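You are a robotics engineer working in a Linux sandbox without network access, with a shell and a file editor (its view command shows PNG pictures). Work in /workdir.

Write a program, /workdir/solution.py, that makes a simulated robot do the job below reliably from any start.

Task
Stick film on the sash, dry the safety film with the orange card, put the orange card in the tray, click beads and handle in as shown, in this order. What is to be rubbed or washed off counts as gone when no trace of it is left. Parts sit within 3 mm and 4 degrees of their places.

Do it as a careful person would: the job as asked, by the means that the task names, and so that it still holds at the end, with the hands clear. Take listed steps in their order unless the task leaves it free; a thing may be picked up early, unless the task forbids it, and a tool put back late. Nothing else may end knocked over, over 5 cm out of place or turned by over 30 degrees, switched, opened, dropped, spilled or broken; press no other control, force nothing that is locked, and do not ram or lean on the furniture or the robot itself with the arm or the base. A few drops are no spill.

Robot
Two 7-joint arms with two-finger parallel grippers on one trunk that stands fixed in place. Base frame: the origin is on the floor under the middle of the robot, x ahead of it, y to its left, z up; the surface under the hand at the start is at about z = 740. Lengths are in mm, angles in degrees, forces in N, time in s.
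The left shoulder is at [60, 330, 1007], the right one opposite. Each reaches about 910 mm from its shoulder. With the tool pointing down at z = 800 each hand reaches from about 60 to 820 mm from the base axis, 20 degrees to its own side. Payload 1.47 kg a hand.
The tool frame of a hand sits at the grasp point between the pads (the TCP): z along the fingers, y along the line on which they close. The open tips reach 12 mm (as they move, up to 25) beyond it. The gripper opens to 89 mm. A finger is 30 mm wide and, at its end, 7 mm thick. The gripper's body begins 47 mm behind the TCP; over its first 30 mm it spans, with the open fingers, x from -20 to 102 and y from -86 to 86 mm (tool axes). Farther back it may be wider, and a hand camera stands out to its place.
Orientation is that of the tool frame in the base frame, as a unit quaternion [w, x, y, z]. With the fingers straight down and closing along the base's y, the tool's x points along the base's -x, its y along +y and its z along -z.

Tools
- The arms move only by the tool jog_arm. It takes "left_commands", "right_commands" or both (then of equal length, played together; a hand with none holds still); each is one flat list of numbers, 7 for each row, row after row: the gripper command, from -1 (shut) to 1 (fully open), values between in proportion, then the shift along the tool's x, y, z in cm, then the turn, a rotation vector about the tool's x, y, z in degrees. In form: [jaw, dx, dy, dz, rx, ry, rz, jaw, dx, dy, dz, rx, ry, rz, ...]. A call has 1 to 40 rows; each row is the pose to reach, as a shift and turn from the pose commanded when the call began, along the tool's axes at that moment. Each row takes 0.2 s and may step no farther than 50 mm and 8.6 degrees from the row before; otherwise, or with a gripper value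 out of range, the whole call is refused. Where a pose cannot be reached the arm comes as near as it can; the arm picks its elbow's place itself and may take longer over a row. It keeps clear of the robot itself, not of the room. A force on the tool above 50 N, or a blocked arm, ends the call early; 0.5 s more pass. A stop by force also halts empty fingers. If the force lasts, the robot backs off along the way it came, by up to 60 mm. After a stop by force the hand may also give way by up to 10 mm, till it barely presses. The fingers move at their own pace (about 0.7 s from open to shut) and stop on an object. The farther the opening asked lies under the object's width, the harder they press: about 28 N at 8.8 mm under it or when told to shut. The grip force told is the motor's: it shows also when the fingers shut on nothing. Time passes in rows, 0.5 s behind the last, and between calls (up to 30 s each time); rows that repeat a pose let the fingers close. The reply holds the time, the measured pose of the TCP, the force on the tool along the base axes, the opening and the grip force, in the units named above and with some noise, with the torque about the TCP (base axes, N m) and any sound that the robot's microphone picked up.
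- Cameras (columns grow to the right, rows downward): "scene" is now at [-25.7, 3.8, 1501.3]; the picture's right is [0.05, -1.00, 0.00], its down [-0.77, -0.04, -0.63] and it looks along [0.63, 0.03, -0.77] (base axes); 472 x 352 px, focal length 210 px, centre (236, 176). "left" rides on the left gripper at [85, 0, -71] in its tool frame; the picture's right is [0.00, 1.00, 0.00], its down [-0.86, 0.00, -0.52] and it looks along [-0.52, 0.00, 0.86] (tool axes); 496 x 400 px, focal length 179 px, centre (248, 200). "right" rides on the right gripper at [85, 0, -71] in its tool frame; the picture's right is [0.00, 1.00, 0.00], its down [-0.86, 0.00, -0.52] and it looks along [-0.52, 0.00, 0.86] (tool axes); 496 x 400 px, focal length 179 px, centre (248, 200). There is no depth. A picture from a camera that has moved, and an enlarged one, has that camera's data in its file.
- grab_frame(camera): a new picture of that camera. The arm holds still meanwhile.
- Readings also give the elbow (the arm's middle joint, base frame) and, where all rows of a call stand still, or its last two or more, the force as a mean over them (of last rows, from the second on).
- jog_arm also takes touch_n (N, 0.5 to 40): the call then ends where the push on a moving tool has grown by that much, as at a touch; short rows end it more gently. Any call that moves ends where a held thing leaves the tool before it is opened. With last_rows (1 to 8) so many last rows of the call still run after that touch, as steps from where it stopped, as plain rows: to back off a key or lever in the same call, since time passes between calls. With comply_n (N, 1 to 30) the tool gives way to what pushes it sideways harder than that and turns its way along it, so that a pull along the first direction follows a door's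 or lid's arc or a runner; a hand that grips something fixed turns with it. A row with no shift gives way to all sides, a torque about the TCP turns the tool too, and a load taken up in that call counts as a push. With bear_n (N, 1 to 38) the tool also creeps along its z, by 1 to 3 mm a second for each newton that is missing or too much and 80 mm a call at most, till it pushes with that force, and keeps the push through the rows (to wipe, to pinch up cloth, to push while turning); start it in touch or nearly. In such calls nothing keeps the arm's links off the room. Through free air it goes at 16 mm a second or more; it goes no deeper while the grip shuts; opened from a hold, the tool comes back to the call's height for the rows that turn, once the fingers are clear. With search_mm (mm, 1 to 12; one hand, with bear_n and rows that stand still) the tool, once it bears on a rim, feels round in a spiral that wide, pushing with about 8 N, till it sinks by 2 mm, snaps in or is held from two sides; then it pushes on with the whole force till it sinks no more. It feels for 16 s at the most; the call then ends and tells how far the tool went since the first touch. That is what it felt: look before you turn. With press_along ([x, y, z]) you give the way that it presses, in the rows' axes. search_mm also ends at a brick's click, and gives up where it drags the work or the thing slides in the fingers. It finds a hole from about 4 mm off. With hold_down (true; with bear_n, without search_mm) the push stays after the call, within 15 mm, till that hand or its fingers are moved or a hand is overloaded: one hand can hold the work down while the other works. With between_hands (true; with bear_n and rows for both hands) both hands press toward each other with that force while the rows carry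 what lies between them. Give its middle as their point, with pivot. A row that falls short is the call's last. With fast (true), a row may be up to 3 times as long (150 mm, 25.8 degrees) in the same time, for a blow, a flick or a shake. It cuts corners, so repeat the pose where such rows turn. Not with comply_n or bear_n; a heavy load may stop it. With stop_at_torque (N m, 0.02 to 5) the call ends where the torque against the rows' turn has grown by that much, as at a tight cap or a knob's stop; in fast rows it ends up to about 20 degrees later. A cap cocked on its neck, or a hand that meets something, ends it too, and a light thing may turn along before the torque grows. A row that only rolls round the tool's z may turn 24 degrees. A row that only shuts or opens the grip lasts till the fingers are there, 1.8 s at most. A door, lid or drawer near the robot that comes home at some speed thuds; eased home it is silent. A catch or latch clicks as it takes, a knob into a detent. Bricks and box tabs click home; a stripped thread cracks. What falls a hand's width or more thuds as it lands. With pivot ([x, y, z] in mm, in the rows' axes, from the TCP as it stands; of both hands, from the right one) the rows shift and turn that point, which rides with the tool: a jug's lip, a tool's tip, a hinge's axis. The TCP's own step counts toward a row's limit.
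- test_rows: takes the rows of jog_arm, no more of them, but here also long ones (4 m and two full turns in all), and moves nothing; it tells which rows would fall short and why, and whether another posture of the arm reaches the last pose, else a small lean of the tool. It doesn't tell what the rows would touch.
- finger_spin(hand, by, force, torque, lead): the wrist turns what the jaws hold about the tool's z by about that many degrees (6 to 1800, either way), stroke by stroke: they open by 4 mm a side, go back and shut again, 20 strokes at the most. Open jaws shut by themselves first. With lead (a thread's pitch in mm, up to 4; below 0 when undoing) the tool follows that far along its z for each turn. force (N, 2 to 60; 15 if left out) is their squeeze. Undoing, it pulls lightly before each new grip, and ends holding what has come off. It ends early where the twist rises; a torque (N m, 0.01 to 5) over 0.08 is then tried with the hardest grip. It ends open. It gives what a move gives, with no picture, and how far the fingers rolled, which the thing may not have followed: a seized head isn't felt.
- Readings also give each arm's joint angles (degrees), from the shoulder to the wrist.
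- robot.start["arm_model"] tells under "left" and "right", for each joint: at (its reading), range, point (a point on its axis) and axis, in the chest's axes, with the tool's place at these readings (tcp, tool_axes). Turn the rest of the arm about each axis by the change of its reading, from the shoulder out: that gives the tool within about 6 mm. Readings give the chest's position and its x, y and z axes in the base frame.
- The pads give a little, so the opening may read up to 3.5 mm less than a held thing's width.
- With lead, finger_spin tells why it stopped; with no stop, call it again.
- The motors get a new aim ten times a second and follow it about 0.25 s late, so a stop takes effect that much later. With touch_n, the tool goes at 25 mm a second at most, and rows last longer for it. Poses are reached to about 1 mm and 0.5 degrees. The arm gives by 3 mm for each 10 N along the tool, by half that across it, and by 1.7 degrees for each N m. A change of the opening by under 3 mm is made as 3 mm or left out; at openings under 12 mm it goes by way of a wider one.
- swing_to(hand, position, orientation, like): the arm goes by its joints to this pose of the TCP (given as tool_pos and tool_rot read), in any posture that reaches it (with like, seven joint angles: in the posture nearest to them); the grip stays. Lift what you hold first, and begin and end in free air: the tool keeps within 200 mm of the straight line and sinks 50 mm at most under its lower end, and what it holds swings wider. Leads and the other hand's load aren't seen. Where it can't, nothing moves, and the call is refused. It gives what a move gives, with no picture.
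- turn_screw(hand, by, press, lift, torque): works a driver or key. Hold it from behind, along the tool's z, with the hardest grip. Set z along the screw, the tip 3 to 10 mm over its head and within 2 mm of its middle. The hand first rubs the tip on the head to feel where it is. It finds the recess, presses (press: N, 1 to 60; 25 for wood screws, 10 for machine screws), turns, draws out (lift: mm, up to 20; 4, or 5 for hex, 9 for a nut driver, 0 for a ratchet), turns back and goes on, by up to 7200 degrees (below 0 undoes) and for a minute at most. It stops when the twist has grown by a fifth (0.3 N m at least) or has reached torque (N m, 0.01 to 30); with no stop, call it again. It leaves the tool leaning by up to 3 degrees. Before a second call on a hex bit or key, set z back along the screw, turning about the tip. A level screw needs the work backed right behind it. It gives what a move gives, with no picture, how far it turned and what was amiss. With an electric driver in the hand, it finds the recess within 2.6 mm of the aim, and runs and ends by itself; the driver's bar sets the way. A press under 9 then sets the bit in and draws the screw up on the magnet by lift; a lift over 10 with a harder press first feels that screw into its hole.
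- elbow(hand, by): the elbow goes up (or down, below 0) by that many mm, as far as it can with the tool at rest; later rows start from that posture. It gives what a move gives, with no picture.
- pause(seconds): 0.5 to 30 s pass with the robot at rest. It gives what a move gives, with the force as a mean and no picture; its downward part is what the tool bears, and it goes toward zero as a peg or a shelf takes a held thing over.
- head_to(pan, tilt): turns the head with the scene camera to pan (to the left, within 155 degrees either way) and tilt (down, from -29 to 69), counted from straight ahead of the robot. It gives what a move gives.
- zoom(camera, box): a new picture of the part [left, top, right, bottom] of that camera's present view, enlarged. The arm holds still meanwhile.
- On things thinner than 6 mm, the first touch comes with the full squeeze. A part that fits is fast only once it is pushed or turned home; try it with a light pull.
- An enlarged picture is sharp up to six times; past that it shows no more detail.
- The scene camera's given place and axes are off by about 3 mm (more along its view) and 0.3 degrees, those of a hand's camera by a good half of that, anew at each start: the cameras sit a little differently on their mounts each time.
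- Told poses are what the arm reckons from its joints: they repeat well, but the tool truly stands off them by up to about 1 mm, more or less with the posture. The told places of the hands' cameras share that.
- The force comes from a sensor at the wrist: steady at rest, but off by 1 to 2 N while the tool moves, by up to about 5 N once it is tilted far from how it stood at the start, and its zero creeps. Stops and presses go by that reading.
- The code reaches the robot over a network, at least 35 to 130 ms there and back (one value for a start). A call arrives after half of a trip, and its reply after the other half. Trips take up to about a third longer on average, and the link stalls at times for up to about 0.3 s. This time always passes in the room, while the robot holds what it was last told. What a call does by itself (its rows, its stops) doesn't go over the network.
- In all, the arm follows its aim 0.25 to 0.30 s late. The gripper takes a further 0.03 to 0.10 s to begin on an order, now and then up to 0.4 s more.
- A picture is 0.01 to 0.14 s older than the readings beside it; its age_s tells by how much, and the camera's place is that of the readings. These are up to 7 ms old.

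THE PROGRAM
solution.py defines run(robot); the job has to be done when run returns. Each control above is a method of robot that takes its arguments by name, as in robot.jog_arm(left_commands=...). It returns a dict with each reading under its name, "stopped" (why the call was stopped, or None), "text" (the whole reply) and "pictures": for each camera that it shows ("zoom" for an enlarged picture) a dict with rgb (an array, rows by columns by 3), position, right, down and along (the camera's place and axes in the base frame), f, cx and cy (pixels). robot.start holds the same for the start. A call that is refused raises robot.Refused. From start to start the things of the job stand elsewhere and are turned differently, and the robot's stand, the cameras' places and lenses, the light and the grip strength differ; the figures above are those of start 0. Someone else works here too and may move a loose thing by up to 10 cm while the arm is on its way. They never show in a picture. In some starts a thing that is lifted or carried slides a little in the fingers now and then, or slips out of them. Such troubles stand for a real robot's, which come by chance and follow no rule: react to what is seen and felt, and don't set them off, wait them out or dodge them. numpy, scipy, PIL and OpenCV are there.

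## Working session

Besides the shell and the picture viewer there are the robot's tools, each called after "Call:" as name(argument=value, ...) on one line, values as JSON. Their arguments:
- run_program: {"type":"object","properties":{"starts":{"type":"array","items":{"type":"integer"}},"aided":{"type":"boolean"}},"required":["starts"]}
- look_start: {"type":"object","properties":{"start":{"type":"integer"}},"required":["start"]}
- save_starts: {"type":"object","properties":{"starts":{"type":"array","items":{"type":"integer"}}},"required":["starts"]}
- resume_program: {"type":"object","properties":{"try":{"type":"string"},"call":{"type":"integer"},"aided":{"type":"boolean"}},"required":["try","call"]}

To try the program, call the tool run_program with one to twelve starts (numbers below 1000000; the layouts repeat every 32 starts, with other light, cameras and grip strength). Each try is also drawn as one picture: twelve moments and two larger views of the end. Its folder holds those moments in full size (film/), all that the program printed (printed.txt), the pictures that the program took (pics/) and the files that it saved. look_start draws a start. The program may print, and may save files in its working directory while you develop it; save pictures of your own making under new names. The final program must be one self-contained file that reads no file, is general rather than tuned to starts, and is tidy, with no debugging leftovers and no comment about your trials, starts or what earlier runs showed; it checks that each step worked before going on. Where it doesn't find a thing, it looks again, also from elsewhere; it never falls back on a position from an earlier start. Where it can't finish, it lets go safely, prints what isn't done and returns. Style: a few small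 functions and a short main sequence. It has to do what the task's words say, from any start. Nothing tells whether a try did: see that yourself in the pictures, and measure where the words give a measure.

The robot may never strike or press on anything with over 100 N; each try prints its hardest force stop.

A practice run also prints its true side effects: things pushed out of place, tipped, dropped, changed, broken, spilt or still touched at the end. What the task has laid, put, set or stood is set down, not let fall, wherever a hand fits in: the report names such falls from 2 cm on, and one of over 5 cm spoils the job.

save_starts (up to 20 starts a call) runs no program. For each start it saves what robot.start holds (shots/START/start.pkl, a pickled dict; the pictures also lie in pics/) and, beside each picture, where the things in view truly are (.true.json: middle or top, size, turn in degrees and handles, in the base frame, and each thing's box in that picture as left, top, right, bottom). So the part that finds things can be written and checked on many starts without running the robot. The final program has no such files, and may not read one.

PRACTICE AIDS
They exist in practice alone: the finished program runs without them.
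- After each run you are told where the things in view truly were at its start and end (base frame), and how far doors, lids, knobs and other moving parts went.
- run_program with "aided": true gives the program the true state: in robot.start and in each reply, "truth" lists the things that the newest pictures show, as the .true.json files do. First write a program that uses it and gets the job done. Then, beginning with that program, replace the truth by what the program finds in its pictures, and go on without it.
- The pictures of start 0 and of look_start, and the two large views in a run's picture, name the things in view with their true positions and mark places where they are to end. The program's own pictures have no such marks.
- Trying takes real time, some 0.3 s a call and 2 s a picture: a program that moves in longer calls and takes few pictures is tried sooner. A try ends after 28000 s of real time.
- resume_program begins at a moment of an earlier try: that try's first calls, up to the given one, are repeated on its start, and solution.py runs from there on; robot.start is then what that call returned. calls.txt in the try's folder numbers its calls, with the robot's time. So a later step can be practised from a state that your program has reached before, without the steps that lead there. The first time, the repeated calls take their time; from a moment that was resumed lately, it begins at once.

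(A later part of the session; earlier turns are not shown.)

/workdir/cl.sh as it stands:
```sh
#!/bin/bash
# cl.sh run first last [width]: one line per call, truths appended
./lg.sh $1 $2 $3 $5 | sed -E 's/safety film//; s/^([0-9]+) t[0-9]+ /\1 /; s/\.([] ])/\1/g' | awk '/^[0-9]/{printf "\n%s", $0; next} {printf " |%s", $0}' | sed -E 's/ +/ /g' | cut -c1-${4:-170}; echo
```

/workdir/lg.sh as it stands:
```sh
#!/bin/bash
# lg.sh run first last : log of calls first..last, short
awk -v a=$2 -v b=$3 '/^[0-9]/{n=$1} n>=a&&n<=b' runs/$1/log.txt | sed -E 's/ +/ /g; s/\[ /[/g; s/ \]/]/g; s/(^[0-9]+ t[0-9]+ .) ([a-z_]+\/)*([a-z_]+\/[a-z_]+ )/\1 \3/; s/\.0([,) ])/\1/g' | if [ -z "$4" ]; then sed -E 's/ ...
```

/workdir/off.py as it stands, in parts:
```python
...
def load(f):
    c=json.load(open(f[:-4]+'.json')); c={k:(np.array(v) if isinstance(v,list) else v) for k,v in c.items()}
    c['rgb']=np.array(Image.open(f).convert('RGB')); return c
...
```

Call:
run_program(starts=[26,27,28,29,30,31,307,310,321,329])

```text
start 26: the program ran to its end; ended at 671 s after 432 calls; force stops 0; side effects: none; picture: runs/114_start26/film.png
truly, at the start (base frame, mm): safety film middle [594.0, 310.0, 790.0], turned -90.0 degrees; orange card middle [413.0, 235.0, 785.0], turned -90.0 degrees; tray top [475.0, 441.0, 744.0], turned -116.0 degrees; long bead middle [685.0, -318.0, 745.0], turned -150.0 degrees; short bead middle [529.0, -280.0, 745.0], turned 140.0 degrees; long bead middle [704.0, 94.0, 745.0], turned -80.0 degrees; short bead middle [427.0, -243.0, 745.0], turned 151.0 degrees; sash handle middle [673.0, -197.0, 749.0], turned -140.0 degrees; small sash middle [540.0, 0.0, 773.0], turned -90.0 degrees; drip tray middle [475.0, 441.0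, 751.0], turned -116.0 degrees
truly, at the end (base frame, mm): safety film middle [540.0, -1.0, 767.0], turned -90.0 degrees; orange card middle [466.0, 420.0, 747.0], turned 154.0 degrees; tray top [475.0, 441.0, 744.0], turned -116.0 degrees; long bead middle [604.0, 0.0, 777.0], turned -90.0 degrees; short bead middle [540.0, 95.0, 777.0], turned 90.0 degrees; long bead middle [476.0, 0.0, 777.0], turned 90.0 degrees; short bead middle [540.0, -94.0, 777.0], turned 90.0 degrees; sash handle middle [451.0, 3.0, 794.0], turned -89.0 degrees; drip tray middle [475.0, 441.0, 751.0], turned -116.0 degrees
Done.

start 27: the program ran to its end; ended at 77 s after 44 calls; force stops 0; side effects: sash film is still touched; picture: runs/114_start27/film.png
truly, at the start (base frame, mm): safety film middle [544.0, 310.0, 790.0], turned -90.0 degrees; orange card middle [363.0, 235.0, 785.0], turned -90.0 degrees; tray top [395.0, 389.0, 744.0], turned -116.0 degrees; long bead middle [403.0, -196.0, 745.0], turned 11.0 degrees; short bead middle [501.0, -448.0, 745.0], turned 44.0 degrees; long bead middle [586.0, -259.0, 745.0], turned 67.0 degrees; short bead middle [685.0, -388.0, 745.0], turned 18.0 degrees; sash handle middle [390.0, -287.0, 749.0], turned -173.0 degrees; drip tray middle [395.0, 389.0, 751.0], turned -116.0 degrees; small sash middle [490.0, 0.0, 773.0], turned -90.0 degrees
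truly, at the end (base frame, mm): safety film middle [284.0, 459.0, 956.0], turned 178.0 degrees; orange card middle [363.0, 235.0, 785.0], turned -90.0 degrees; tray top [395.0, 389.0, 744.0], turned -116.0 degrees; long bead middle [403.0, -196.0, 745.0], turned 11.0 degrees; short bead middle [501.0, -448.0, 745.0], turned 44.0 degrees; long bead middle [586.0, -259.0, 745.0], turned 67.0 degrees; short bead middle [685.0, -388.0, 745.0], turned 18.0 degrees; sash handle middle [390.0, -287.0, 749.0], turned -173.0 degrees; drip tray middle [395.0, 389.0, 751.0], turned -116.0 degrees
At 65 s: the left arm falls short.
Not done: laying the film, sticking the film, drying the film, putting the card in the tray, the far long bead, the near long bead, the left short bead, the right short bead, the handle

start 28: the program ran to its end; ended at 612 s after 369 calls; force stops 0; side effects: none; picture: runs/114_start28/film.png
truly, at the start (base frame, mm): safety film middle [594.0, 260.0, 790.0], turned -90.0 degrees; orange card middle [413.0, 185.0, 785.0], turned -90.0 degrees; tray top [459.0, 375.0, 744.0], turned -74.0 degrees; long bead middle [735.0, -361.0, 745.0], turned -32.0 degrees; short bead middle [434.0, -321.0, 745.0], turned -174.0 degrees; long bead middle [471.0, -448.0, 745.0], turned -12.0 degrees; short bead middle [684.0, -212.0, 745.0], turned -3.0 degrees; sash handle middle [533.0, -510.0, 749.0], turned 1.0 degrees; small sash middle [540.0, -50.0, 773.0], turned -90.0 degrees; drip tray middle [459.0, 375.0, 751.0], turned -74.0 degrees
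truly, at the end (base frame, mm): safety film middle [541.0, -49.0, 767.0], turned -89.0 degrees; orange card middle [469.0, 330.0, 759.0], turned -164.0 degrees; tray top [459.0, 375.0, 744.0], turned -74.0 degrees; long bead middle [735.0, -361.0, 745.0], turned -32.0 degrees; short bead middle [434.0, -321.0, 745.0], turned -174.0 degrees; long bead middle [471.0, -448.0, 745.0], turned -12.0 degrees; short bead middle [684.0, -212.0, 745.0], turned -3.0 degrees; sash handle middle [533.0, -510.0, 749.0], turned 1.0 degrees; drip tray middle [459.0, 375.0, 751.0], turned -74.0 degrees
At 533 s: the card does not lie in the tray.
At 555 s: the card is not between the fingers.
At 576 s: the card is not between the fingers.
At 600 s: the card is not between the fingers.
Not done: putting the card in the tray, the far long bead, the near long bead, the left short bead, the right short bead, the handle

start 29: the program ran to its end; ended at 97 s after 67 calls; force stops 0; side effects: none; picture: runs/114_start29/film.png
truly, at the start (base frame, mm): safety film middle [744.0, 160.0, 790.0], turned -90.0 degrees; orange card middle [563.0, 85.0, 785.0], turned -90.0 degrees; tray top [583.0, 258.0, 744.0], turned -113.0 degrees; long bead middle [681.0, -446.0, 745.0], turned -99.0 degrees; short bead middle [531.0, -60.0, 745.0], turned -6.0 degrees; long bead middle [838.0, -452.0, 745.0], turned 78.0 degrees; short bead middle [568.0, -394.0, 745.0], turned -159.0 degrees; sash handle middle [591.0, -574.0, 749.0], turned -143.0 degrees
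truly, at the end (base frame, mm): safety film middle [744.0, 160.0, 790.0], turned -90.0 degrees; orange card middle [563.0, 85.0, 785.0], turned -90.0 degrees; tray top [583.0, 258.0, 744.0], turned -113.0 degrees; long bead middle [681.0, -446.0, 745.0], turned -99.0 degrees; short bead middle [531.0, -60.0, 745.0], turned -6.0 degrees; long bead middle [838.0, -452.0, 745.0], turned 78.0 degrees; short bead middle [568.0, -394.0, 745.0], turned -159.0 degrees; sash handle middle [591.0, -574.0, 749.0], turned -143.0 degrees
At 29 s: the sash is not where it was seen.
At 58 s: the sash is not where it was seen.
At 88 s: the sash is not where it was seen.
Not done: finding the sash, peeling the film, laying the film, sticking the film, drying the film, putting the card in the tray, the far long bead, the near long bead, the left short bead, the right short bead, the handle

start 30: the program ran to its end; ended at 659 s after 423 calls; force stops 0; side effects: none; picture: runs/114_start30/film.png
truly, at the start (base frame, mm): safety film middle [594.0, 260.0, 790.0], turned -90.0 degrees; orange card middle [413.0, 185.0, 785.0], turned -90.0 degrees; tray top [469.0, 382.0, 744.0], turned -122.0 degrees; long bead middle [678.0, -318.0, 750.0], turned -104.0 degrees; short bead middle [475.0, -288.0, 745.0], turned 125.0 degrees; long bead middle [737.0, -301.0, 745.0], turned 90.0 degrees; short bead middle [352.0, -268.0, 745.0], turned -4.0 degrees; sash handle middle [519.0, -471.0, 749.0], turned -94.0 degrees; small sash middle [540.0, -50.0, 773.0], turned -90.0 degrees; drip tray middle [469.0, 382.0, 751.0], turned -122.0 degrees
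truly, at the end (base frame, mm): safety film middle [540.0, -51.0, 767.0], turned -90.0 degrees; orange card middle [460.0, 360.0, 747.0], turned 148.0 degrees; tray top [469.0, 382.0, 744.0], turned -122.0 degrees; long bead middle [604.0, -50.0, 777.0], turned 90.0 degrees; short bead middle [540.0, -145.0, 777.0], turned 90.0 degrees; long bead middle [475.0, -50.0, 777.0], turned 90.0 degrees; short bead middle [540.0, 44.0, 777.0], turned -90.0 degrees; sash handle middle [450.0, -48.0, 794.0], turned -89.0 degrees; drip tray middle [469.0, 382.0, 751.0], turned -122.0 degrees
Done.

start 31: the program ran to its end; ended at 1453 s after 953 calls; force stops 0; side effects: none; picture: runs/114_start31/film.png
truly, at the start (base frame, mm): safety film middle [694.0, 310.0, 790.0], turned -90.0 degrees; orange card middle [513.0, 235.0, 785.0], turned -90.0 degrees; tray top [560.0, 398.0, 744.0], turned -84.0 degrees; long bead middle [718.0, -339.0, 750.0], turned -94.0 degrees; short bead middle [600.0, -171.0, 745.0], turned 89.0 degrees; long bead middle [848.0, -329.0, 745.0], turned 32.0 degrees; short bead middle [518.0, -272.0, 745.0], turned 115.0 degrees; sash handle middle [576.0, -399.0, 749.0], turned 84.0 degrees; small sash middle [640.0, 0.0, 773.0], turned -90.0 degrees
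truly, at the end (base frame, mm): safety film middle [641.0, -1.0, 767.0], turned -90.0 degrees; orange card middle [560.0, 374.0, 747.0], turned -174.0 degrees; tray top [560.0, 398.0, 744.0], turned -84.0 degrees; long bead middle [704.0, 0.0, 777.0], turned 90.0 degrees; short bead middle [640.0, -94.0, 777.0], turned 90.0 degrees; long bead middle [576.0, 0.0, 777.0], turned -90.0 degrees; short bead middle [640.0, 94.0, 777.0], turned 90.0 degrees; sash handle middle [611.0, -174.0, 749.0], turned -169.0 degrees; drip tray middle [560.0, 398.0, 751.0], turned -84.0 degrees
At 626 s: stopped (right hand): the held thing left the tool; the commanded pose is now the measured one.
At 751 s: stopped (right hand): the held thing left the tool; the commanded pose is now the measured one.
At 825 s: stopped (right hand): the held thing left the tool; the commanded pose is now the measured one.
At 979 s: a part lies loose on the sash.
At 1134 s: a part lies loose on the sash.
At 1288 s: a part lies loose on the sash.
At 1444 s: a part lies loose on the sash.
Not done: the handle

start 307: the program ran to its end; ended at 910 s after 570 calls; force stops 0; side effects: none; picture: runs/114_start307/film.png
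truly, at the start (base frame, mm): safety film middle [644.0, 260.0, 790.0], turned -90.0 degrees; orange card middle [463.0, 185.0, 785.0], turned -90.0 degrees; tray top [468.0, 368.0, 744.0], turned -80.0 degrees; long bead middle [603.0, -401.0, 745.0], turned 70.0 degrees; short bead middle [868.0, -298.0, 745.0], turned 80.0 degrees; long bead middle [805.0, -380.0, 745.0], turned 169.0 degrees; short bead middle [441.0, -265.0, 745.0], turned -37.0 degrees; sash handle middle [479.0, -385.0, 749.0], turned 66.0 degrees; small sash middle [590.0, -50.0, 773.0], turned -90.0 degrees; drip tray middle [468.0, 368.0, 751.0], turned -80.0 degrees
truly, at the end (base frame, mm): safety film middle [590.0, -50.0, 767.0], turned -90.0 degrees; orange card middle [471.0, 345.0, 747.0], turned -169.0 degrees; tray top [468.0, 368.0, 744.0], turned -80.0 degrees; long bead middle [654.0, -49.0, 777.0], turned -90.0 degrees; short bead middle [590.0, -144.0, 777.0], turned 90.0 degrees; long bead middle [526.0, -50.0, 777.0], turned 90.0 degrees; short bead middle [590.0, 45.0, 777.0], turned -90.0 degrees; sash handle middle [502.0, -48.0, 794.0], turned -90.0 degrees; drip tray middle [468.0, 368.0, 751.0], turned -80.0 degrees
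At 583 s: stopped (right hand): the held thing left the tool; the commanded pose is now the measured one.
At 738 s: the handle did not click in.
At 792 s: stopped (right hand): the held thing left the tool; the commanded pose is now the measured one.
Done.

start 310: the program ran to its end; ended at 699 s after 446 calls; force stops 0; side effects: none; picture: runs/114_start310/film.png
truly, at the start (base frame, mm): safety film middle [694.0, 260.0, 790.0], turned -90.0 degrees; orange card middle [513.0, 185.0, 785.0], turned -90.0 degrees; tray top [506.0, 380.0, 744.0], turned -91.0 degrees; long bead middle [602.0, -463.0, 745.0], turned 16.0 degrees; short bead middle [459.0, -77.0, 745.0], turned -22.0 degrees; long bead middle [856.0, -390.0, 745.0], turned -179.0 degrees; short bead middle [548.0, -312.0, 745.0], turned -116.0 degrees; sash handle middle [667.0, -299.0, 749.0], turned -122.0 degrees; small sash middle [640.0, -50.0, 773.0], turned -90.0 degrees
truly, at the end (base frame, mm): safety film middle [640.0, -51.0, 767.0], turned -90.0 degrees; orange card middle [508.0, 356.0, 747.0], turned 179.0 degrees; tray top [506.0, 380.0, 744.0], turned -91.0 degrees; long bead middle [705.0, -50.0, 777.0], turned -90.0 degrees; short bead middle [640.0, 44.0, 777.0], turned -90.0 degrees; long bead middle [576.0, -50.0, 777.0], turned 90.0 degrees; short bead middle [641.0, -144.0, 777.0], turned -90.0 degrees; sash handle middle [552.0, -48.0, 794.0], turned -89.0 degrees; drip tray middle [506.0, 380.0, 751.0], turned -91.0 degrees
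Done.

start 321: the program ran to its end; ended at 681 s after 425 calls; force stops 0; side effects: none; picture: runs/114_start321/film.png
truly, at the start (base frame, mm): safety film middle [644.0, 210.0, 790.0], turned -90.0 degrees; orange card middle [463.0, 135.0, 785.0], turned -90.0 degrees; tray top [458.0, 302.0, 744.0], turned -87.0 degrees; long bead middle [491.0, -311.0, 745.0], turned -4.0 degrees; short bead middle [538.0, -455.0, 745.0], turned -3.0 degrees; long bead middle [738.0, -444.0, 750.0], turned -94.0 degrees; short bead middle [439.0, -118.0, 745.0], turned -1.0 degrees; sash handle middle [788.0, -418.0, 749.0], turned 104.0 degrees; small sash middle [590.0, -100.0, 773.0], turned -90.0 degrees; drip tray middle [458.0, 302.0, 751.0], turned -87.0 degrees
truly, at the end (base frame, mm): safety film middle [591.0, -100.0, 767.0], turned -89.0 degrees; orange card middle [460.0, 279.0, 747.0], turned -177.0 degrees; tray top [458.0, 302.0, 744.0], turned -87.0 degrees; long bead middle [654.0, -100.0, 777.0], turned -90.0 degrees; short bead middle [590.0, -6.0, 777.0], turned -90.0 degrees; long bead middle [526.0, -100.0, 777.0], turned 90.0 degrees; short bead middle [590.0, -194.0, 777.0], turned -90.0 degrees; sash handle middle [502.0, -98.0, 794.0], turned -90.0 degrees; drip tray middle [458.0, 302.0, 751.0], turned -87.0 degrees
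Done.

start 329: the program ran to its end; ended at 670 s after 438 calls; force stops 0; side effects: none; picture: runs/114_start329/film.png
truly, at the start (base frame, mm): safety film middle [694.0, 310.0, 790.0], turned -90.0 degrees; orange card middle [513.0, 235.0, 785.0], turned -90.0 degrees; tray top [521.0, 414.0, 744.0], turned -103.0 degrees; long bead middle [559.0, -447.0, 745.0], turned -78.0 degrees; short bead middle [798.0, -334.0, 745.0], turned -170.0 degrees; long bead middle [674.0, -205.0, 745.0], turned -175.0 degrees; short bead middle [705.0, -311.0, 745.0], turned -143.0 degrees; sash handle middle [479.0, -225.0, 749.0], turned -102.0 degrees; drip tray middle [521.0, 414.0, 751.0], turned -103.0 degrees; small sash middle [640.0, 0.0, 773.0], turned -90.0 degrees
truly, at the end (base frame, mm): safety film middle [640.0, 0.0, 767.0], turned -90.0 degrees; orange card middle [515.0, 391.0, 747.0], turned 168.0 degrees; tray top [521.0, 413.0, 744.0], turned -103.0 degrees; long bead middle [704.0, 0.0, 777.0], turned -90.0 degrees; short bead middle [640.0, 94.0, 777.0], turned -90.0 degrees; long bead middle [575.0, 0.0, 777.0], turned 90.0 degrees; short bead middle [640.0, -95.0, 777.0], turned -90.0 degrees; sash handle middle [551.0, 2.0, 794.0], turned -90.0 degrees; drip tray middle [521.0, 413.0, 751.0], turned -103.0 degrees
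Done.
```

View /workdir/runs/114_start27/film.png

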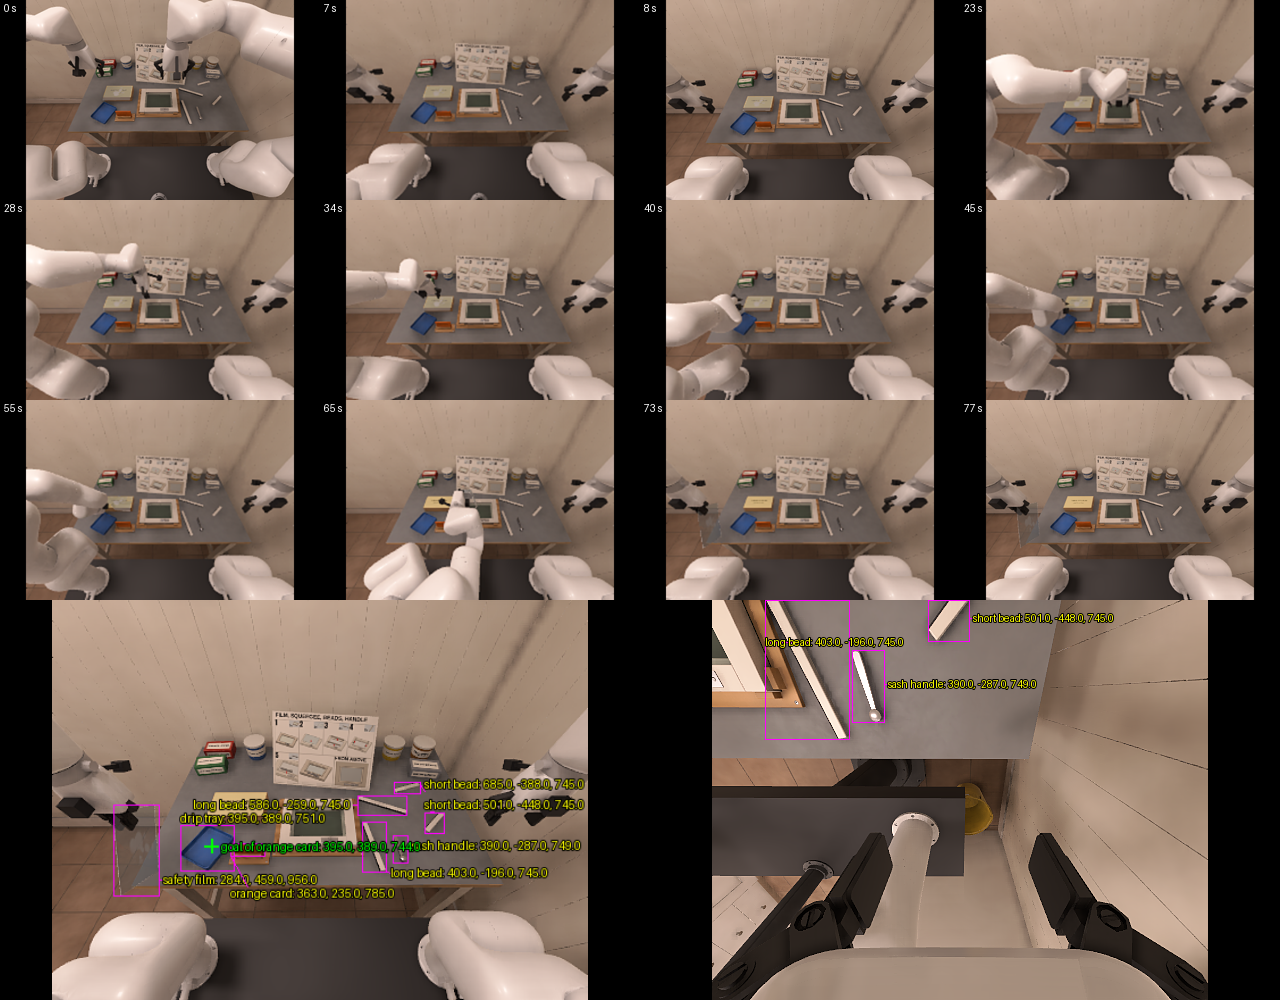

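```bash
cd /workdir; cp solution.py tmp/solution_114.py; cat runs/114_start27/calls.txt | cut -c1-220 | tail -22; ls runs/114_start27 runs/114_start29/pics; cat tz.sh; cat build.sh; ls dev; cat exp.sh
```

```text
23 34.9 s zoom
24 36.1 s jog_arm
25 39.6 s swing_to
26 40.8 s jog_arm
27 42.2 s jog_arm
28 43.9 s jog_arm
29 44.7 s jog_arm
30 45.9 s jog_arm
31 54.6 s jog_arm
32 58.5 s jog_arm
33 60.1 s jog_arm
34 63.5 s jog_arm
35 64.3 s jog_arm
36 65.1 s jog_arm
37 65.9 s jog_arm
38 66.9 s swing_to
39 68.3 s jog_arm
40 72.9 s swing_to
41 73.7 s jog_arm
42 74.7 s swing_to
43 75.7 s jog_arm
44 76.6 s swing_to
runs/114_start27:
calls.txt
film
film.png
pics
printed.txt
solution.py

runs/114_start29/pics:
000_left.json
000_left.png
000_right.json
000_right.png
000_scene.json
000_scene.png
005_scene.json
005_scene.png
008_zoom.json
008_zoom.png
012_zoom.json
012_zoom.png
017_zoom.json
017_zoom.png
021_zoom.json
021_zoom.png
030_scene.json
030_scene.png
033_zoom.json
033_zoom.png
037_zoom.json
037_zoom.png
042_zoom.json
042_zoom.png
045_zoom.json
045_zoom.png
055_scene.json
055_scene.png
058_zoom.json
058_zoom.png
062_zoom.json
062_zoom.png
067_zoom.json
067_zoom.png
071_zoom.json
071_zoom.png
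#!/bin/bash
./cl.sh $1 $2 $3 400 | sed -E 's/ rel \[[^]]*\]//g; s/\| T (long|short|sash|orange|tray)[^|]*//g; s/\| T sho.*//; s/gap [0-9.]* //' | grep -E "T \(|press|feel|stopped|OFFSET" | cut -c1-140
#!/bin/bash
# build.sh            -> final program;   build.sh "film card beads" -> development build with log
cd /workdir
cat src/*.py > solution.py
if [ -n "$1" ]; then echo "STAGES='$1'" >> solution.py; cat dev/expbase.py >> solution.py; echo >> solution.py; cat dev/hook.py >> solution.py; fi
python3 -m pyflakes solution.py 2>/dev/null || python3 -m py_compile solution.py
G.py
ch.py
expbase.py
hook.py
kin.py
lib.py
vis.py
#!/bin/bash
cd /workdir; cat src/*.py dev/expbase.py - dev/hook.py > solution.py; python3 -m py_compile solution.py
```

View /workdir/runs/114_start29/film.png

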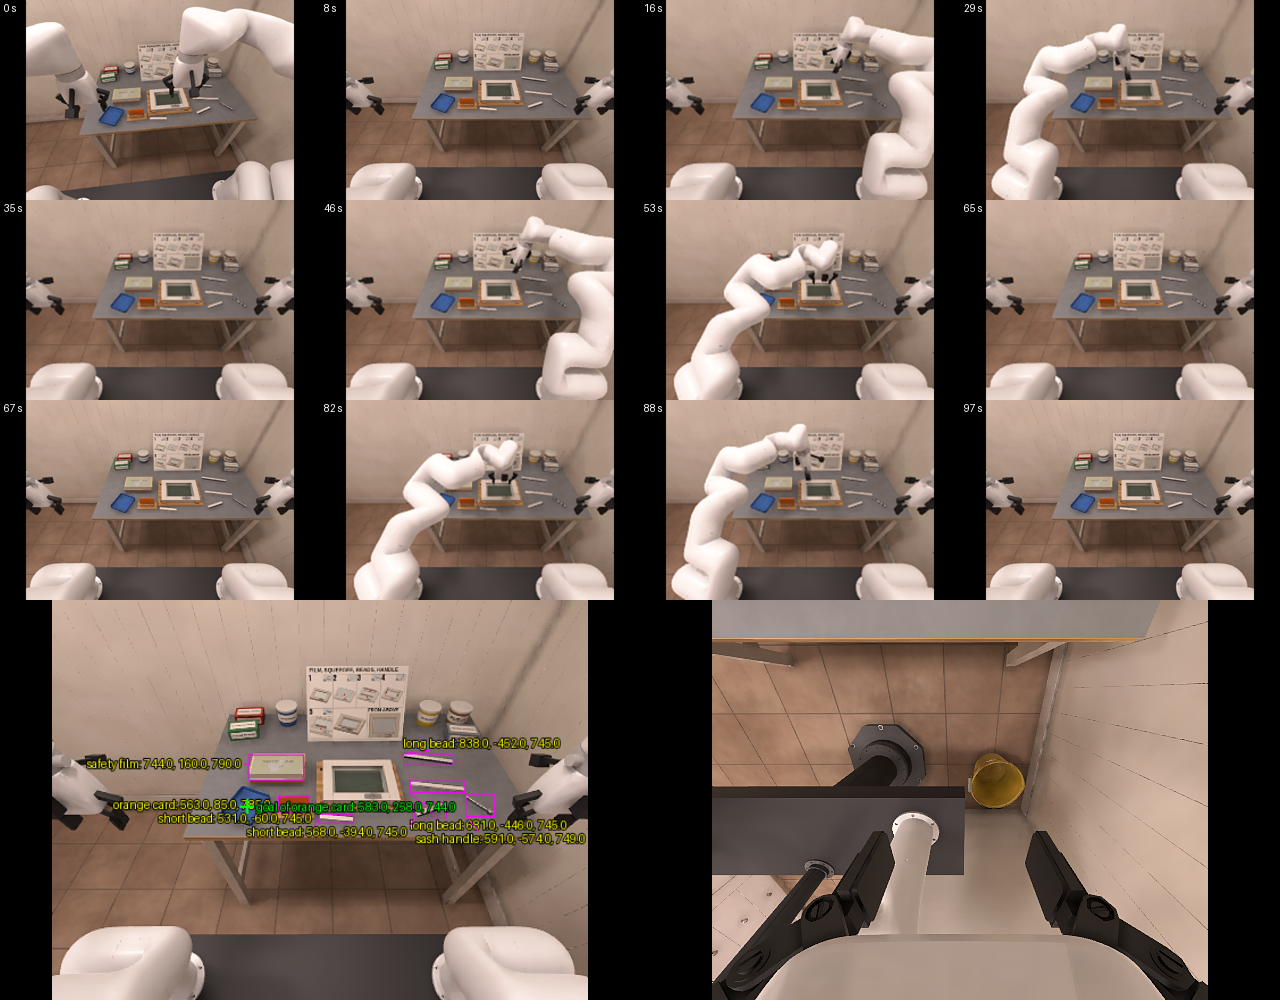

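View /workdir/runs/114_start28/film.png

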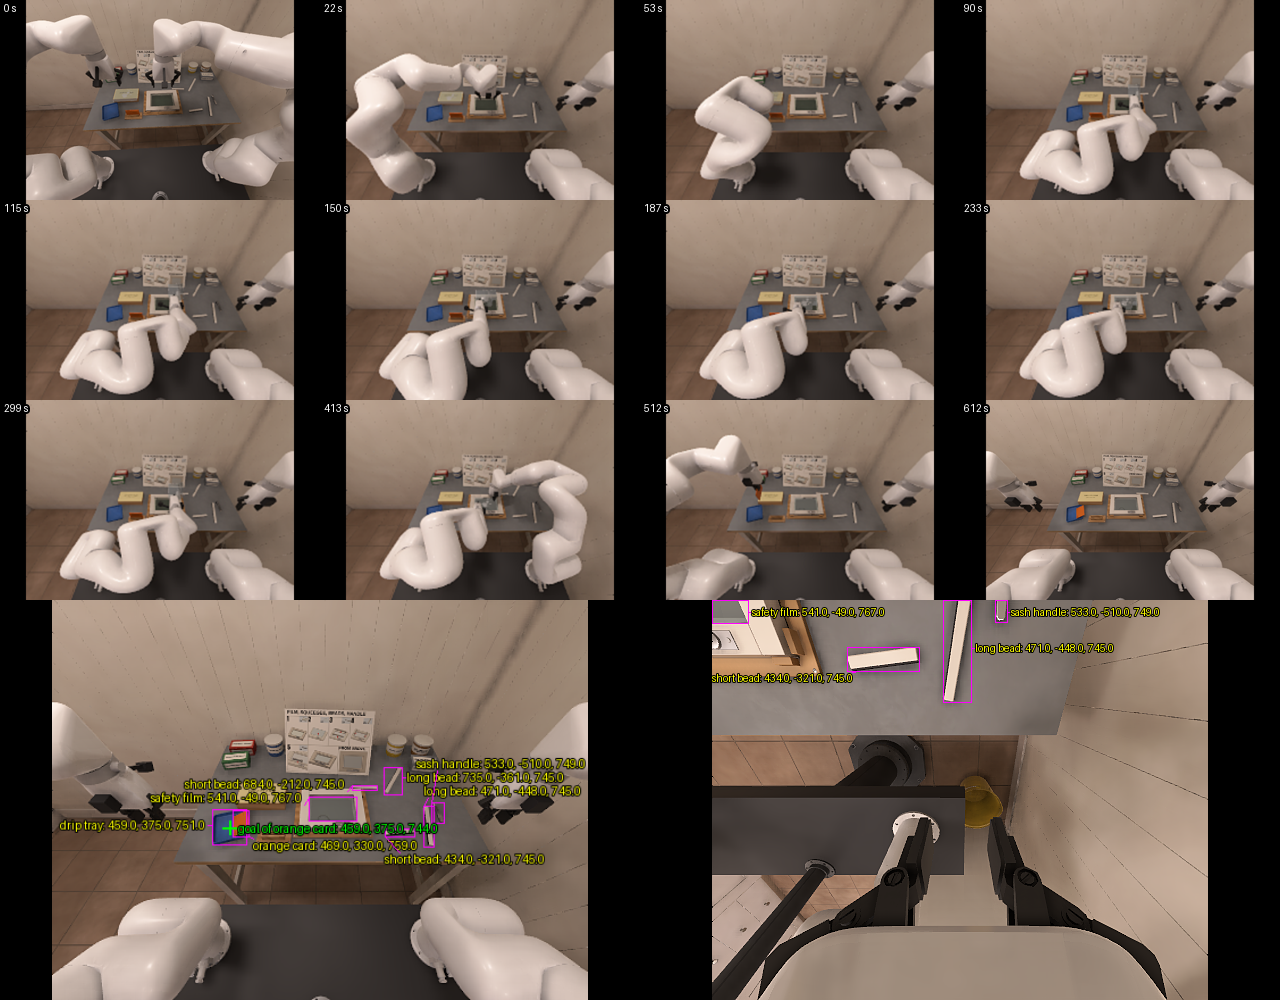

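View /workdir/runs/114_start31/film.png

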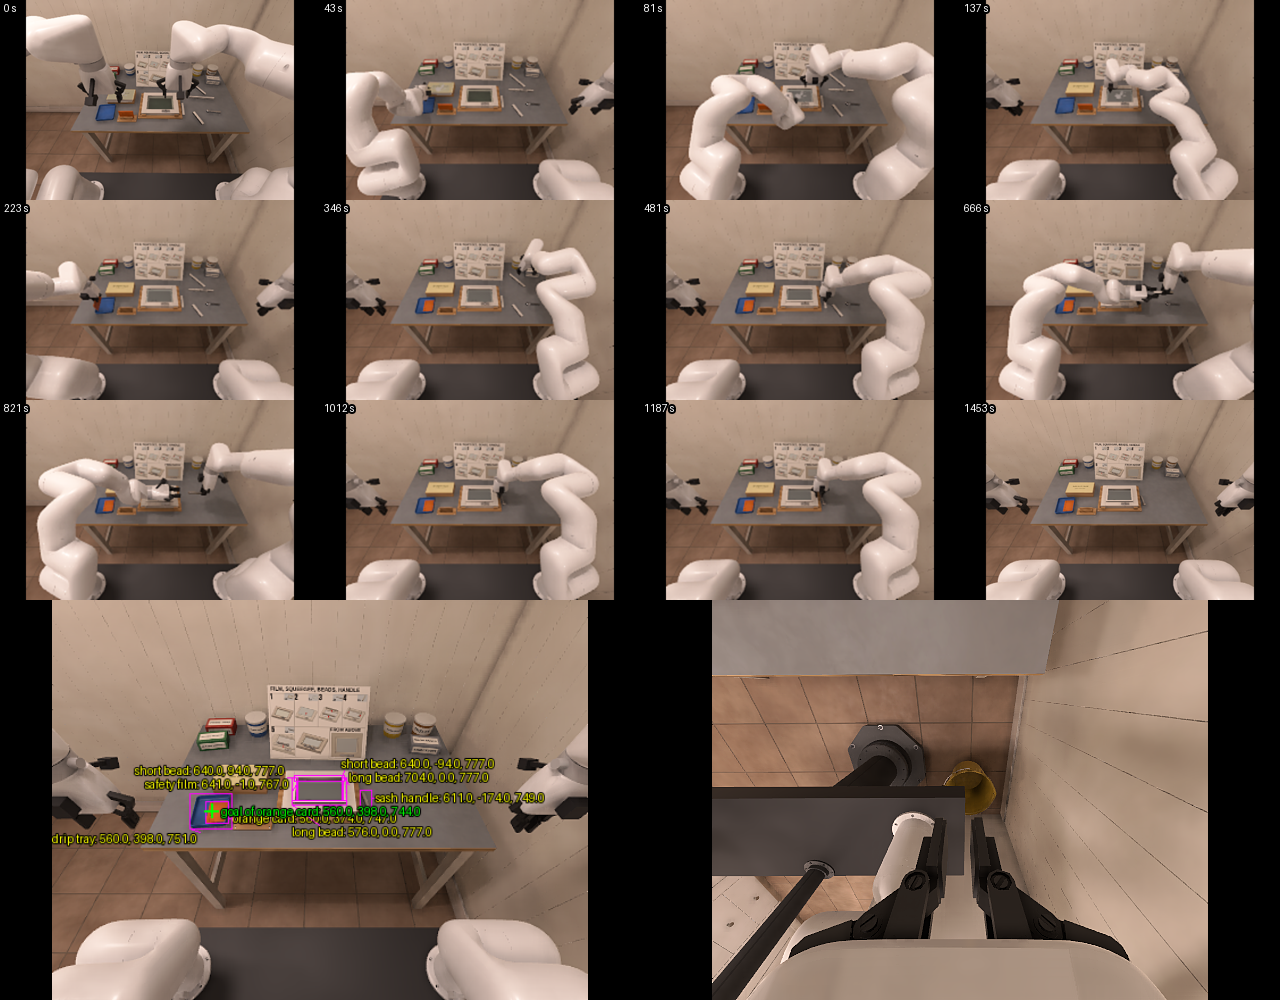

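```bash
cd /workdir && cat dev/hook.py; echo ------; cat dev/expbase.py; echo -----; cat mont.py; cat cl.sh; cat ed.py
```

```text
import sys, time
LOG = open('log.txt', 'w')
def log(*a): print(*a, file=LOG, flush=True)
_call = Arm.call
LAST = set()
def call(self, tool, **kw):
    who = [f.name for f in __import__('traceback').extract_stack()[-6:-1] if f.name not in ('run', 'call', 'jog', 'attempt', '<module>', '_run_code', '_run_module_as_main', 'go_', 'w_', '<lambda>')]
    call.n += 1
    r = _call(self, tool, **kw)
    o = {k[0]: v for k, v in kw.items() if k in ('touch_n', 'bear_n', 'search_mm')}
    stop = (r['stopped'] or '')
    stop = 'TOUCH' if 'as much as was asked' in stop else stop[:200]
    log(call.n, 't%.0f' % self.readings['time_s'], self.hand[0], '/'.join(who), o or '', self.p.round(1), 'F', self.reading('contact_force').round().astype(int), 'gap', self.gap, 'q', self.reading('joint angles').round().astype(int), r.get('heard') or '', stop)
    for t in r.get('truth', []):
        if t['name'] in ('safety film', 'orange card', 'long bead', 'short bead', 'sash handle', 'tray'):
            key = (t['name'], tuple(t.get('centre', t.get('top'))), t['yaw'], t.get('tilt'), tuple(t.get('foot_top_z', ())))
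            if key not in LAST:
                LAST.add(key); log('      T', *key, 'rel', (self.R.T @ (vec(*key[1]) - self.p)).round())
    return r
call.n = 0
Arm.call = call
_match = match
def match(picture, shape, *a):
    r = _match(picture, shape, *a); log('      match %.2f' % r[0], r[1].round(1), shape.z); return r
_refine = refine
def refine(*a, **k):
    r = _refine(*a, **k); log('      refine', r[0].round(2), round(r[1], 4), round(r[2], 2)); return r
np.set_printoptions(suppress=True, linewidth=200)
_run = run
def run(robot):
    try: _run(robot)
    except Failed as e: print('GAVE UP', e)
def _wrap(n):
    g = globals(); f = g[n]
    def w_(*a, **k):
        r = f(*a, **k); log('      ' + n.upper(), None if r is None else np.round(r, 2)); return r
    g[n] = w_
for n in ('brightness', 'film_offset', 'wet_area', 'fallen_part', 'descend'): _wrap(n)
_Finit = Failed.__init__
def _fi(self, *a): _Finit(self, *a); log('      FAILED', *a)
Failed.__init__ = _fi

_go = Arm.go
def go_(self, p, R=None, step=35):
    R = self.R if R is None else R
    _go(self, p, R, step)
    e, a = np.linalg.norm(self.p - p), np.degrees(np.linalg.norm(cv2.Rodrigues(R.T @ self.R)[0]))
    if e > 4 or a > 2.5: log('      SHORT %.1f mm %.1f deg' % (e, a))
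Arm.go = go_
------

def arms(robot):
    if not {'left', 'right'} <= set(robot.start.get('pictures', {})):
        robot.start['pictures'] = {h: robot.grab_frame(camera=h)['pictures'][h] for h in ('left', 'right')}
    readings = dict(robot.start)
    return Arm(robot, 'left', readings), Arm(robot, 'right', readings)
def truth(arm, name):
    return [t for t in arm.readings.get('truth', []) if t['name'] == name]
def begin(robot):
    left, right = arms(robot)
    locate_sash(left, right); left.park()
    return left, right
def resumed(robot, x0, y0):
    left, right = arms(robot)
    left.sash = right.sash = vec(x0, y0, 0)
    for a in (left, right): a.opening = 0 if a.gap < 3 else a.gap
    return left, right
def sideview(right):
    right.rise()
    R = rz(90) @ ry(-35) @ down(0)
    right.go(on(right.sash, 20, -150, 900), R); right.go(on(right.sash, 20, -110, 835), R)
    right.picture(on(right.sash, 0, 50, GLASS), (80, 110))
    right.go(on(right.sash, 20, -150, 900), R)
def auto(robot):
    left, right = arms(robot)
    p = left.p
    return resumed(robot, round((p[0] + 58 - 40) / 50) * 50 + 40, round((p[1] - 67) / 50) * 50)
-----
import sys
from PIL import Image, ImageDraw
def mont(out, files, cols=2, scale=1.0, rot=False):
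    ims=[Image.open(f).convert('RGB') for f in files]
    if rot: ims=[i.rotate(180) for i in ims]
    ims=[i.resize((int(i.width*scale),int(i.height*scale)),Image.LANCZOS) for i in ims]
    w=max(i.width for i in ims);h=max(i.height for i in ims)
    rows=(len(ims)+cols-1)//cols
    M=Image.new('RGB',(w*cols,h*rows))
    for k,i in enumerate(ims):
        d=ImageDraw.Draw(i); d.text((2,2),files[k].split('/')[-1],fill=(255,255,0))
        M.paste(i,((k%cols)*w,(k//cols)*h))
    M.save(out)
if __name__=='__main__':
    mont(sys.argv[1],sys.argv[4:],int(sys.argv[2]),abs(float(sys.argv[3])),float(sys.argv[3])<0)
#!/bin/bash
# cl.sh run first last [width]: one line per call, truths appended
./lg.sh $1 $2 $3 $5 | sed -E 's/safety film//; s/^([0-9]+) t[0-9]+ /\1 /; s/\.([] ])/\1/g' | awk '/^[0-9]/{printf "\n%s", $0; next} {printf " |%s", $0}' | sed -E 's/ +/ /g' | cut -c1-${4:-170}; echo
def sub(f,a,b):
    f='/workdir/src/'+f; s=open(f).read(); assert s.count(a)==1,(f,a,s.count(a)); open(f,'w').write(s.replace(a,b))
```

```bash
cd /workdir && python3 mont.py tmp/m.png 2 1 runs/114_start29/pics/008_zoom.png runs/114_start29/pics/012_zoom.png runs/114_start29/pics/017_zoom.png runs/114_start29/pics/021_zoom.png; ls shots | head -50 | tr '\n' ' '; python3 - <<'E'
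import json,glob,collections
L={}
for f in glob.glob('/workdir/shots/*/pics/*.true.json')+glob.glob('/workdir/shots/*/*.true.json'):
    s=int(f.split('/')[3]); d=json.load(open(f))
    d=d if isinstance(d,list) else d.get('things',d)
    for t in d:
        if t['name']=='safety film': L[s%32]=(t['centre'][0]-54,t['centre'][1]-310)
print(sorted(L.items())); print(collections.Counter(L.values()))
E
```

```text
0 1 10 11 12 13 14 15 2 3 4 5 6 7 8 9 [(0, (590.0, -100.0)), (1, (590.0, -100.0)), (2, (590.0, 0.0)), (3, (540.0, -150.0)), (4, (590.0, -50.0)), (5, (540.0, -50.0)), (6, (590.0, 0.0)), (7, (540.0, -100.0)), (8, (640.0, -100.0)), (9, (640.0, 0.0)), (10, (590.0, -150.0)), (11, (540.0, -100.0)), (12, (590.0, -50.0)), (13, (640.0, -150.0)), (14, (590.0, -100.0)), (15, (640.0, -150.0))]
Counter({(590.0, -100.0): 3, (590.0, 0.0): 2, (540.0, -100.0): 2, (640.0, -150.0): 2, (590.0, -50.0): 2, (540.0, -150.0): 1, (640.0, -100.0): 1, (540.0, -50.0): 1, (640.0, 0.0): 1, (590.0, -150.0): 1})
```

View /workdir/tmp/m.png

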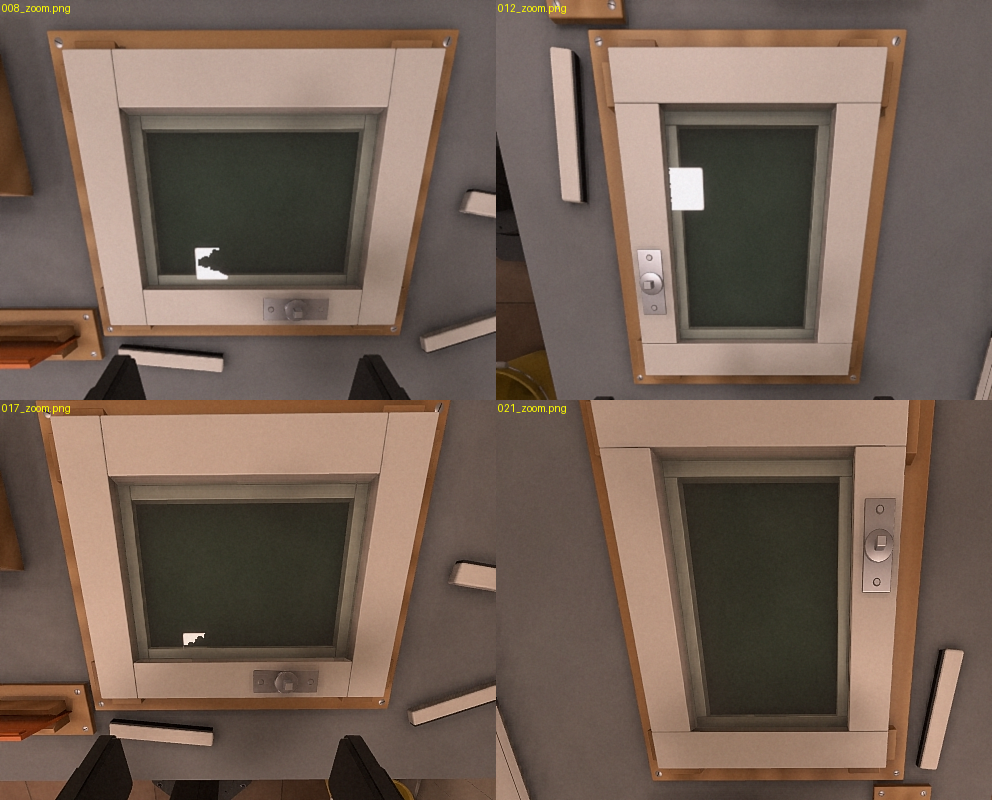

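```bash
cd /workdir && ls runs/114_start28/pics/*.png | xargs -n1 basename | tr '\n' ' '; echo; ls runs/114_start31/pics/*.png | xargs -n1 basename | tr '\n' ' '; echo; grep -n "zoom" runs/114_start28/calls.txt | tr '\n' ';'; echo;  grep "zoom" runs/114_start31/calls.txt | tail -32| tr '\n' ';'
```

```text
000_left.png 000_right.png 000_scene.png 005_scene.png 008_zoom.png 012_zoom.png 017_zoom.png 021_zoom.png 024_zoom.png 028_zoom.png 055_zoom.png 072_zoom.png 089_zoom.png 104_zoom.png 120_zoom.png 136_zoom.png 151_zoom.png 166_zoom.png 180_zoom.png 195_zoom.png 197_zoom.png 199_zoom.png 222_zoom.png 236_zoom.png 238_zoom.png 295_zoom.png 299_zoom.png 302_zoom.png 325_zoom.png 329_zoom.png 332_zoom.png 337_zoom.png 348_zoom.png 358_zoom.png 361_zoom.png 376_zoom.png 379_zoom.png 395_zoom.png 398_zoom.png 
000_left.png 000_right.png 000_scene.png 005_scene.png 008_zoom.png 012_zoom.png 017_zoom.png 021_zoom.png 024_zoom.png 028_zoom.png 056_zoom.png 1008_zoom.png 121_zoom.png 126_zoom.png 129_zoom.png 155_zoom.png 158_zoom.png 162_zoom.png 167_zoom.png 179_zoom.png 186_zoom.png 189_zoom.png 194_zoom.png 214_zoom.png 242_zoom.png 245_zoom.png 248_zoom.png 253_zoom.png 265_zoom.png 268_zoom.png 272_zoom.png 293_zoom.png 296_zoom.png 324_zoom.png 327_zoom.png 331_zoom.png 349_zoom.png 353_zoom.png 373_zoom.png 376_zoom.png 404_zoom.png 407_zoom.png 411_zoom.png 431_zoom.png 434_zoom.png 449_zoom.png 452_zoom.png 456_zoom.png 476_zoom.png 479_zoom.png 508_zoom.png 511_zoom.png 516_zoom.png 530_zoom.png 533_zoom.png 537_zoom.png 543_zoom.png 563_zoom.png 577_zoom.png 598_zoom.png 618_zoom.png 639_zoom.png 659_zoom.png 680_zoom.png 687_zoom.png 708_zoom.png 728_zoom.png 749_zoom.png 769_zoom.png 790_zoom.png 797_zoom.png 817_zoom.png 838_zoom.png 858_zoom.png 879_zoom.png 899_zoom.png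 906_zoom.png 927_zoom.png 947_zoom.png 967_zoom.png 988_zoom.png 
7:7 12.5 s zoom;10:10 16.6 s zoom;14:14 23.4 s zoom;17:17 27.5 s zoom;20:20 30.7 s zoom;23:23 33.1 s zoom;44:44 79.1 s zoom;57:57 104.9 s zoom;70:70 130.1 s zoom;83:83 157.7 s zoom;96:96 185.0 s zoom;109:109 210.2 s zoom;122:122 237.2 s zoom;135:135 262.5 s zoom;148:148 288.0 s zoom;161:161 315.4 s zoom;163:163 316.5 s zoom;165:165 317.5 s zoom;186:186 357.7 s zoom;199:199 383.6 s zoom;201:201 384.7 s zoom;254:254 463.4 s zoom;258:258 469.8 s zoom;261:261 472.2 s zoom;283:283 510.1 s zoom;286:286 512.6 s zoom;289:289 515.2 s zoom;294:294 519.9 s zoom;305:305 532.6 s zoom;314:314 541.7 s zoom;317:317 544.1 s zoom;332:332 564.7 s zoom;335:335 567.1 s zoom;350:350 587.8 s zoom;353:353 590.1 s zoom;
458 728.9 s zoom;461 733.1 s zoom;465 739.1 s zoom;479 761.6 s zoom;482 765.9 s zoom;486 770.4 s zoom;491 779.6 s zoom;511 815.1 s zoom;524 835.5 s zoom;544 867.0 s zoom;564 894.2 s zoom;584 924.0 s zoom;604 951.9 s zoom;624 979.6 s zoom;631 990.0 s zoom;651 1019.3 s zoom;671 1047.7 s zoom;691 1077.0 s zoom;711 1105.9 s zoom;731 1134.2 s zoom;738 1145.2 s zoom;758 1173.3 s zoom;778 1203.2 s zoom;798 1231.8 s zoom;818 1259.7 s zoom;838 1287.7 s zoom;845 1298.8 s zoom;865 1326.8 s zoom;885 1355.3 s zoom;905 1386.4 s zoom;925 1415.9 s zoom;945 1443.9 s zoom;
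```

```bash
cd /workdir && P=runs/114_start28/pics; python3 mont.py tmp/m.png 4 .62 $P/{055,072,089,104,120,136,151,166,180,195,199,222,238,332,337,348}_zoom.png; P=runs/114_start31/pics; python3 mont.py tmp/m2.png 4 .62 $P/{508,511,516,530,533,537,543,563,577,598,618,639,659,680,790,1008}_zoom.png
```

```text
(no output)
```

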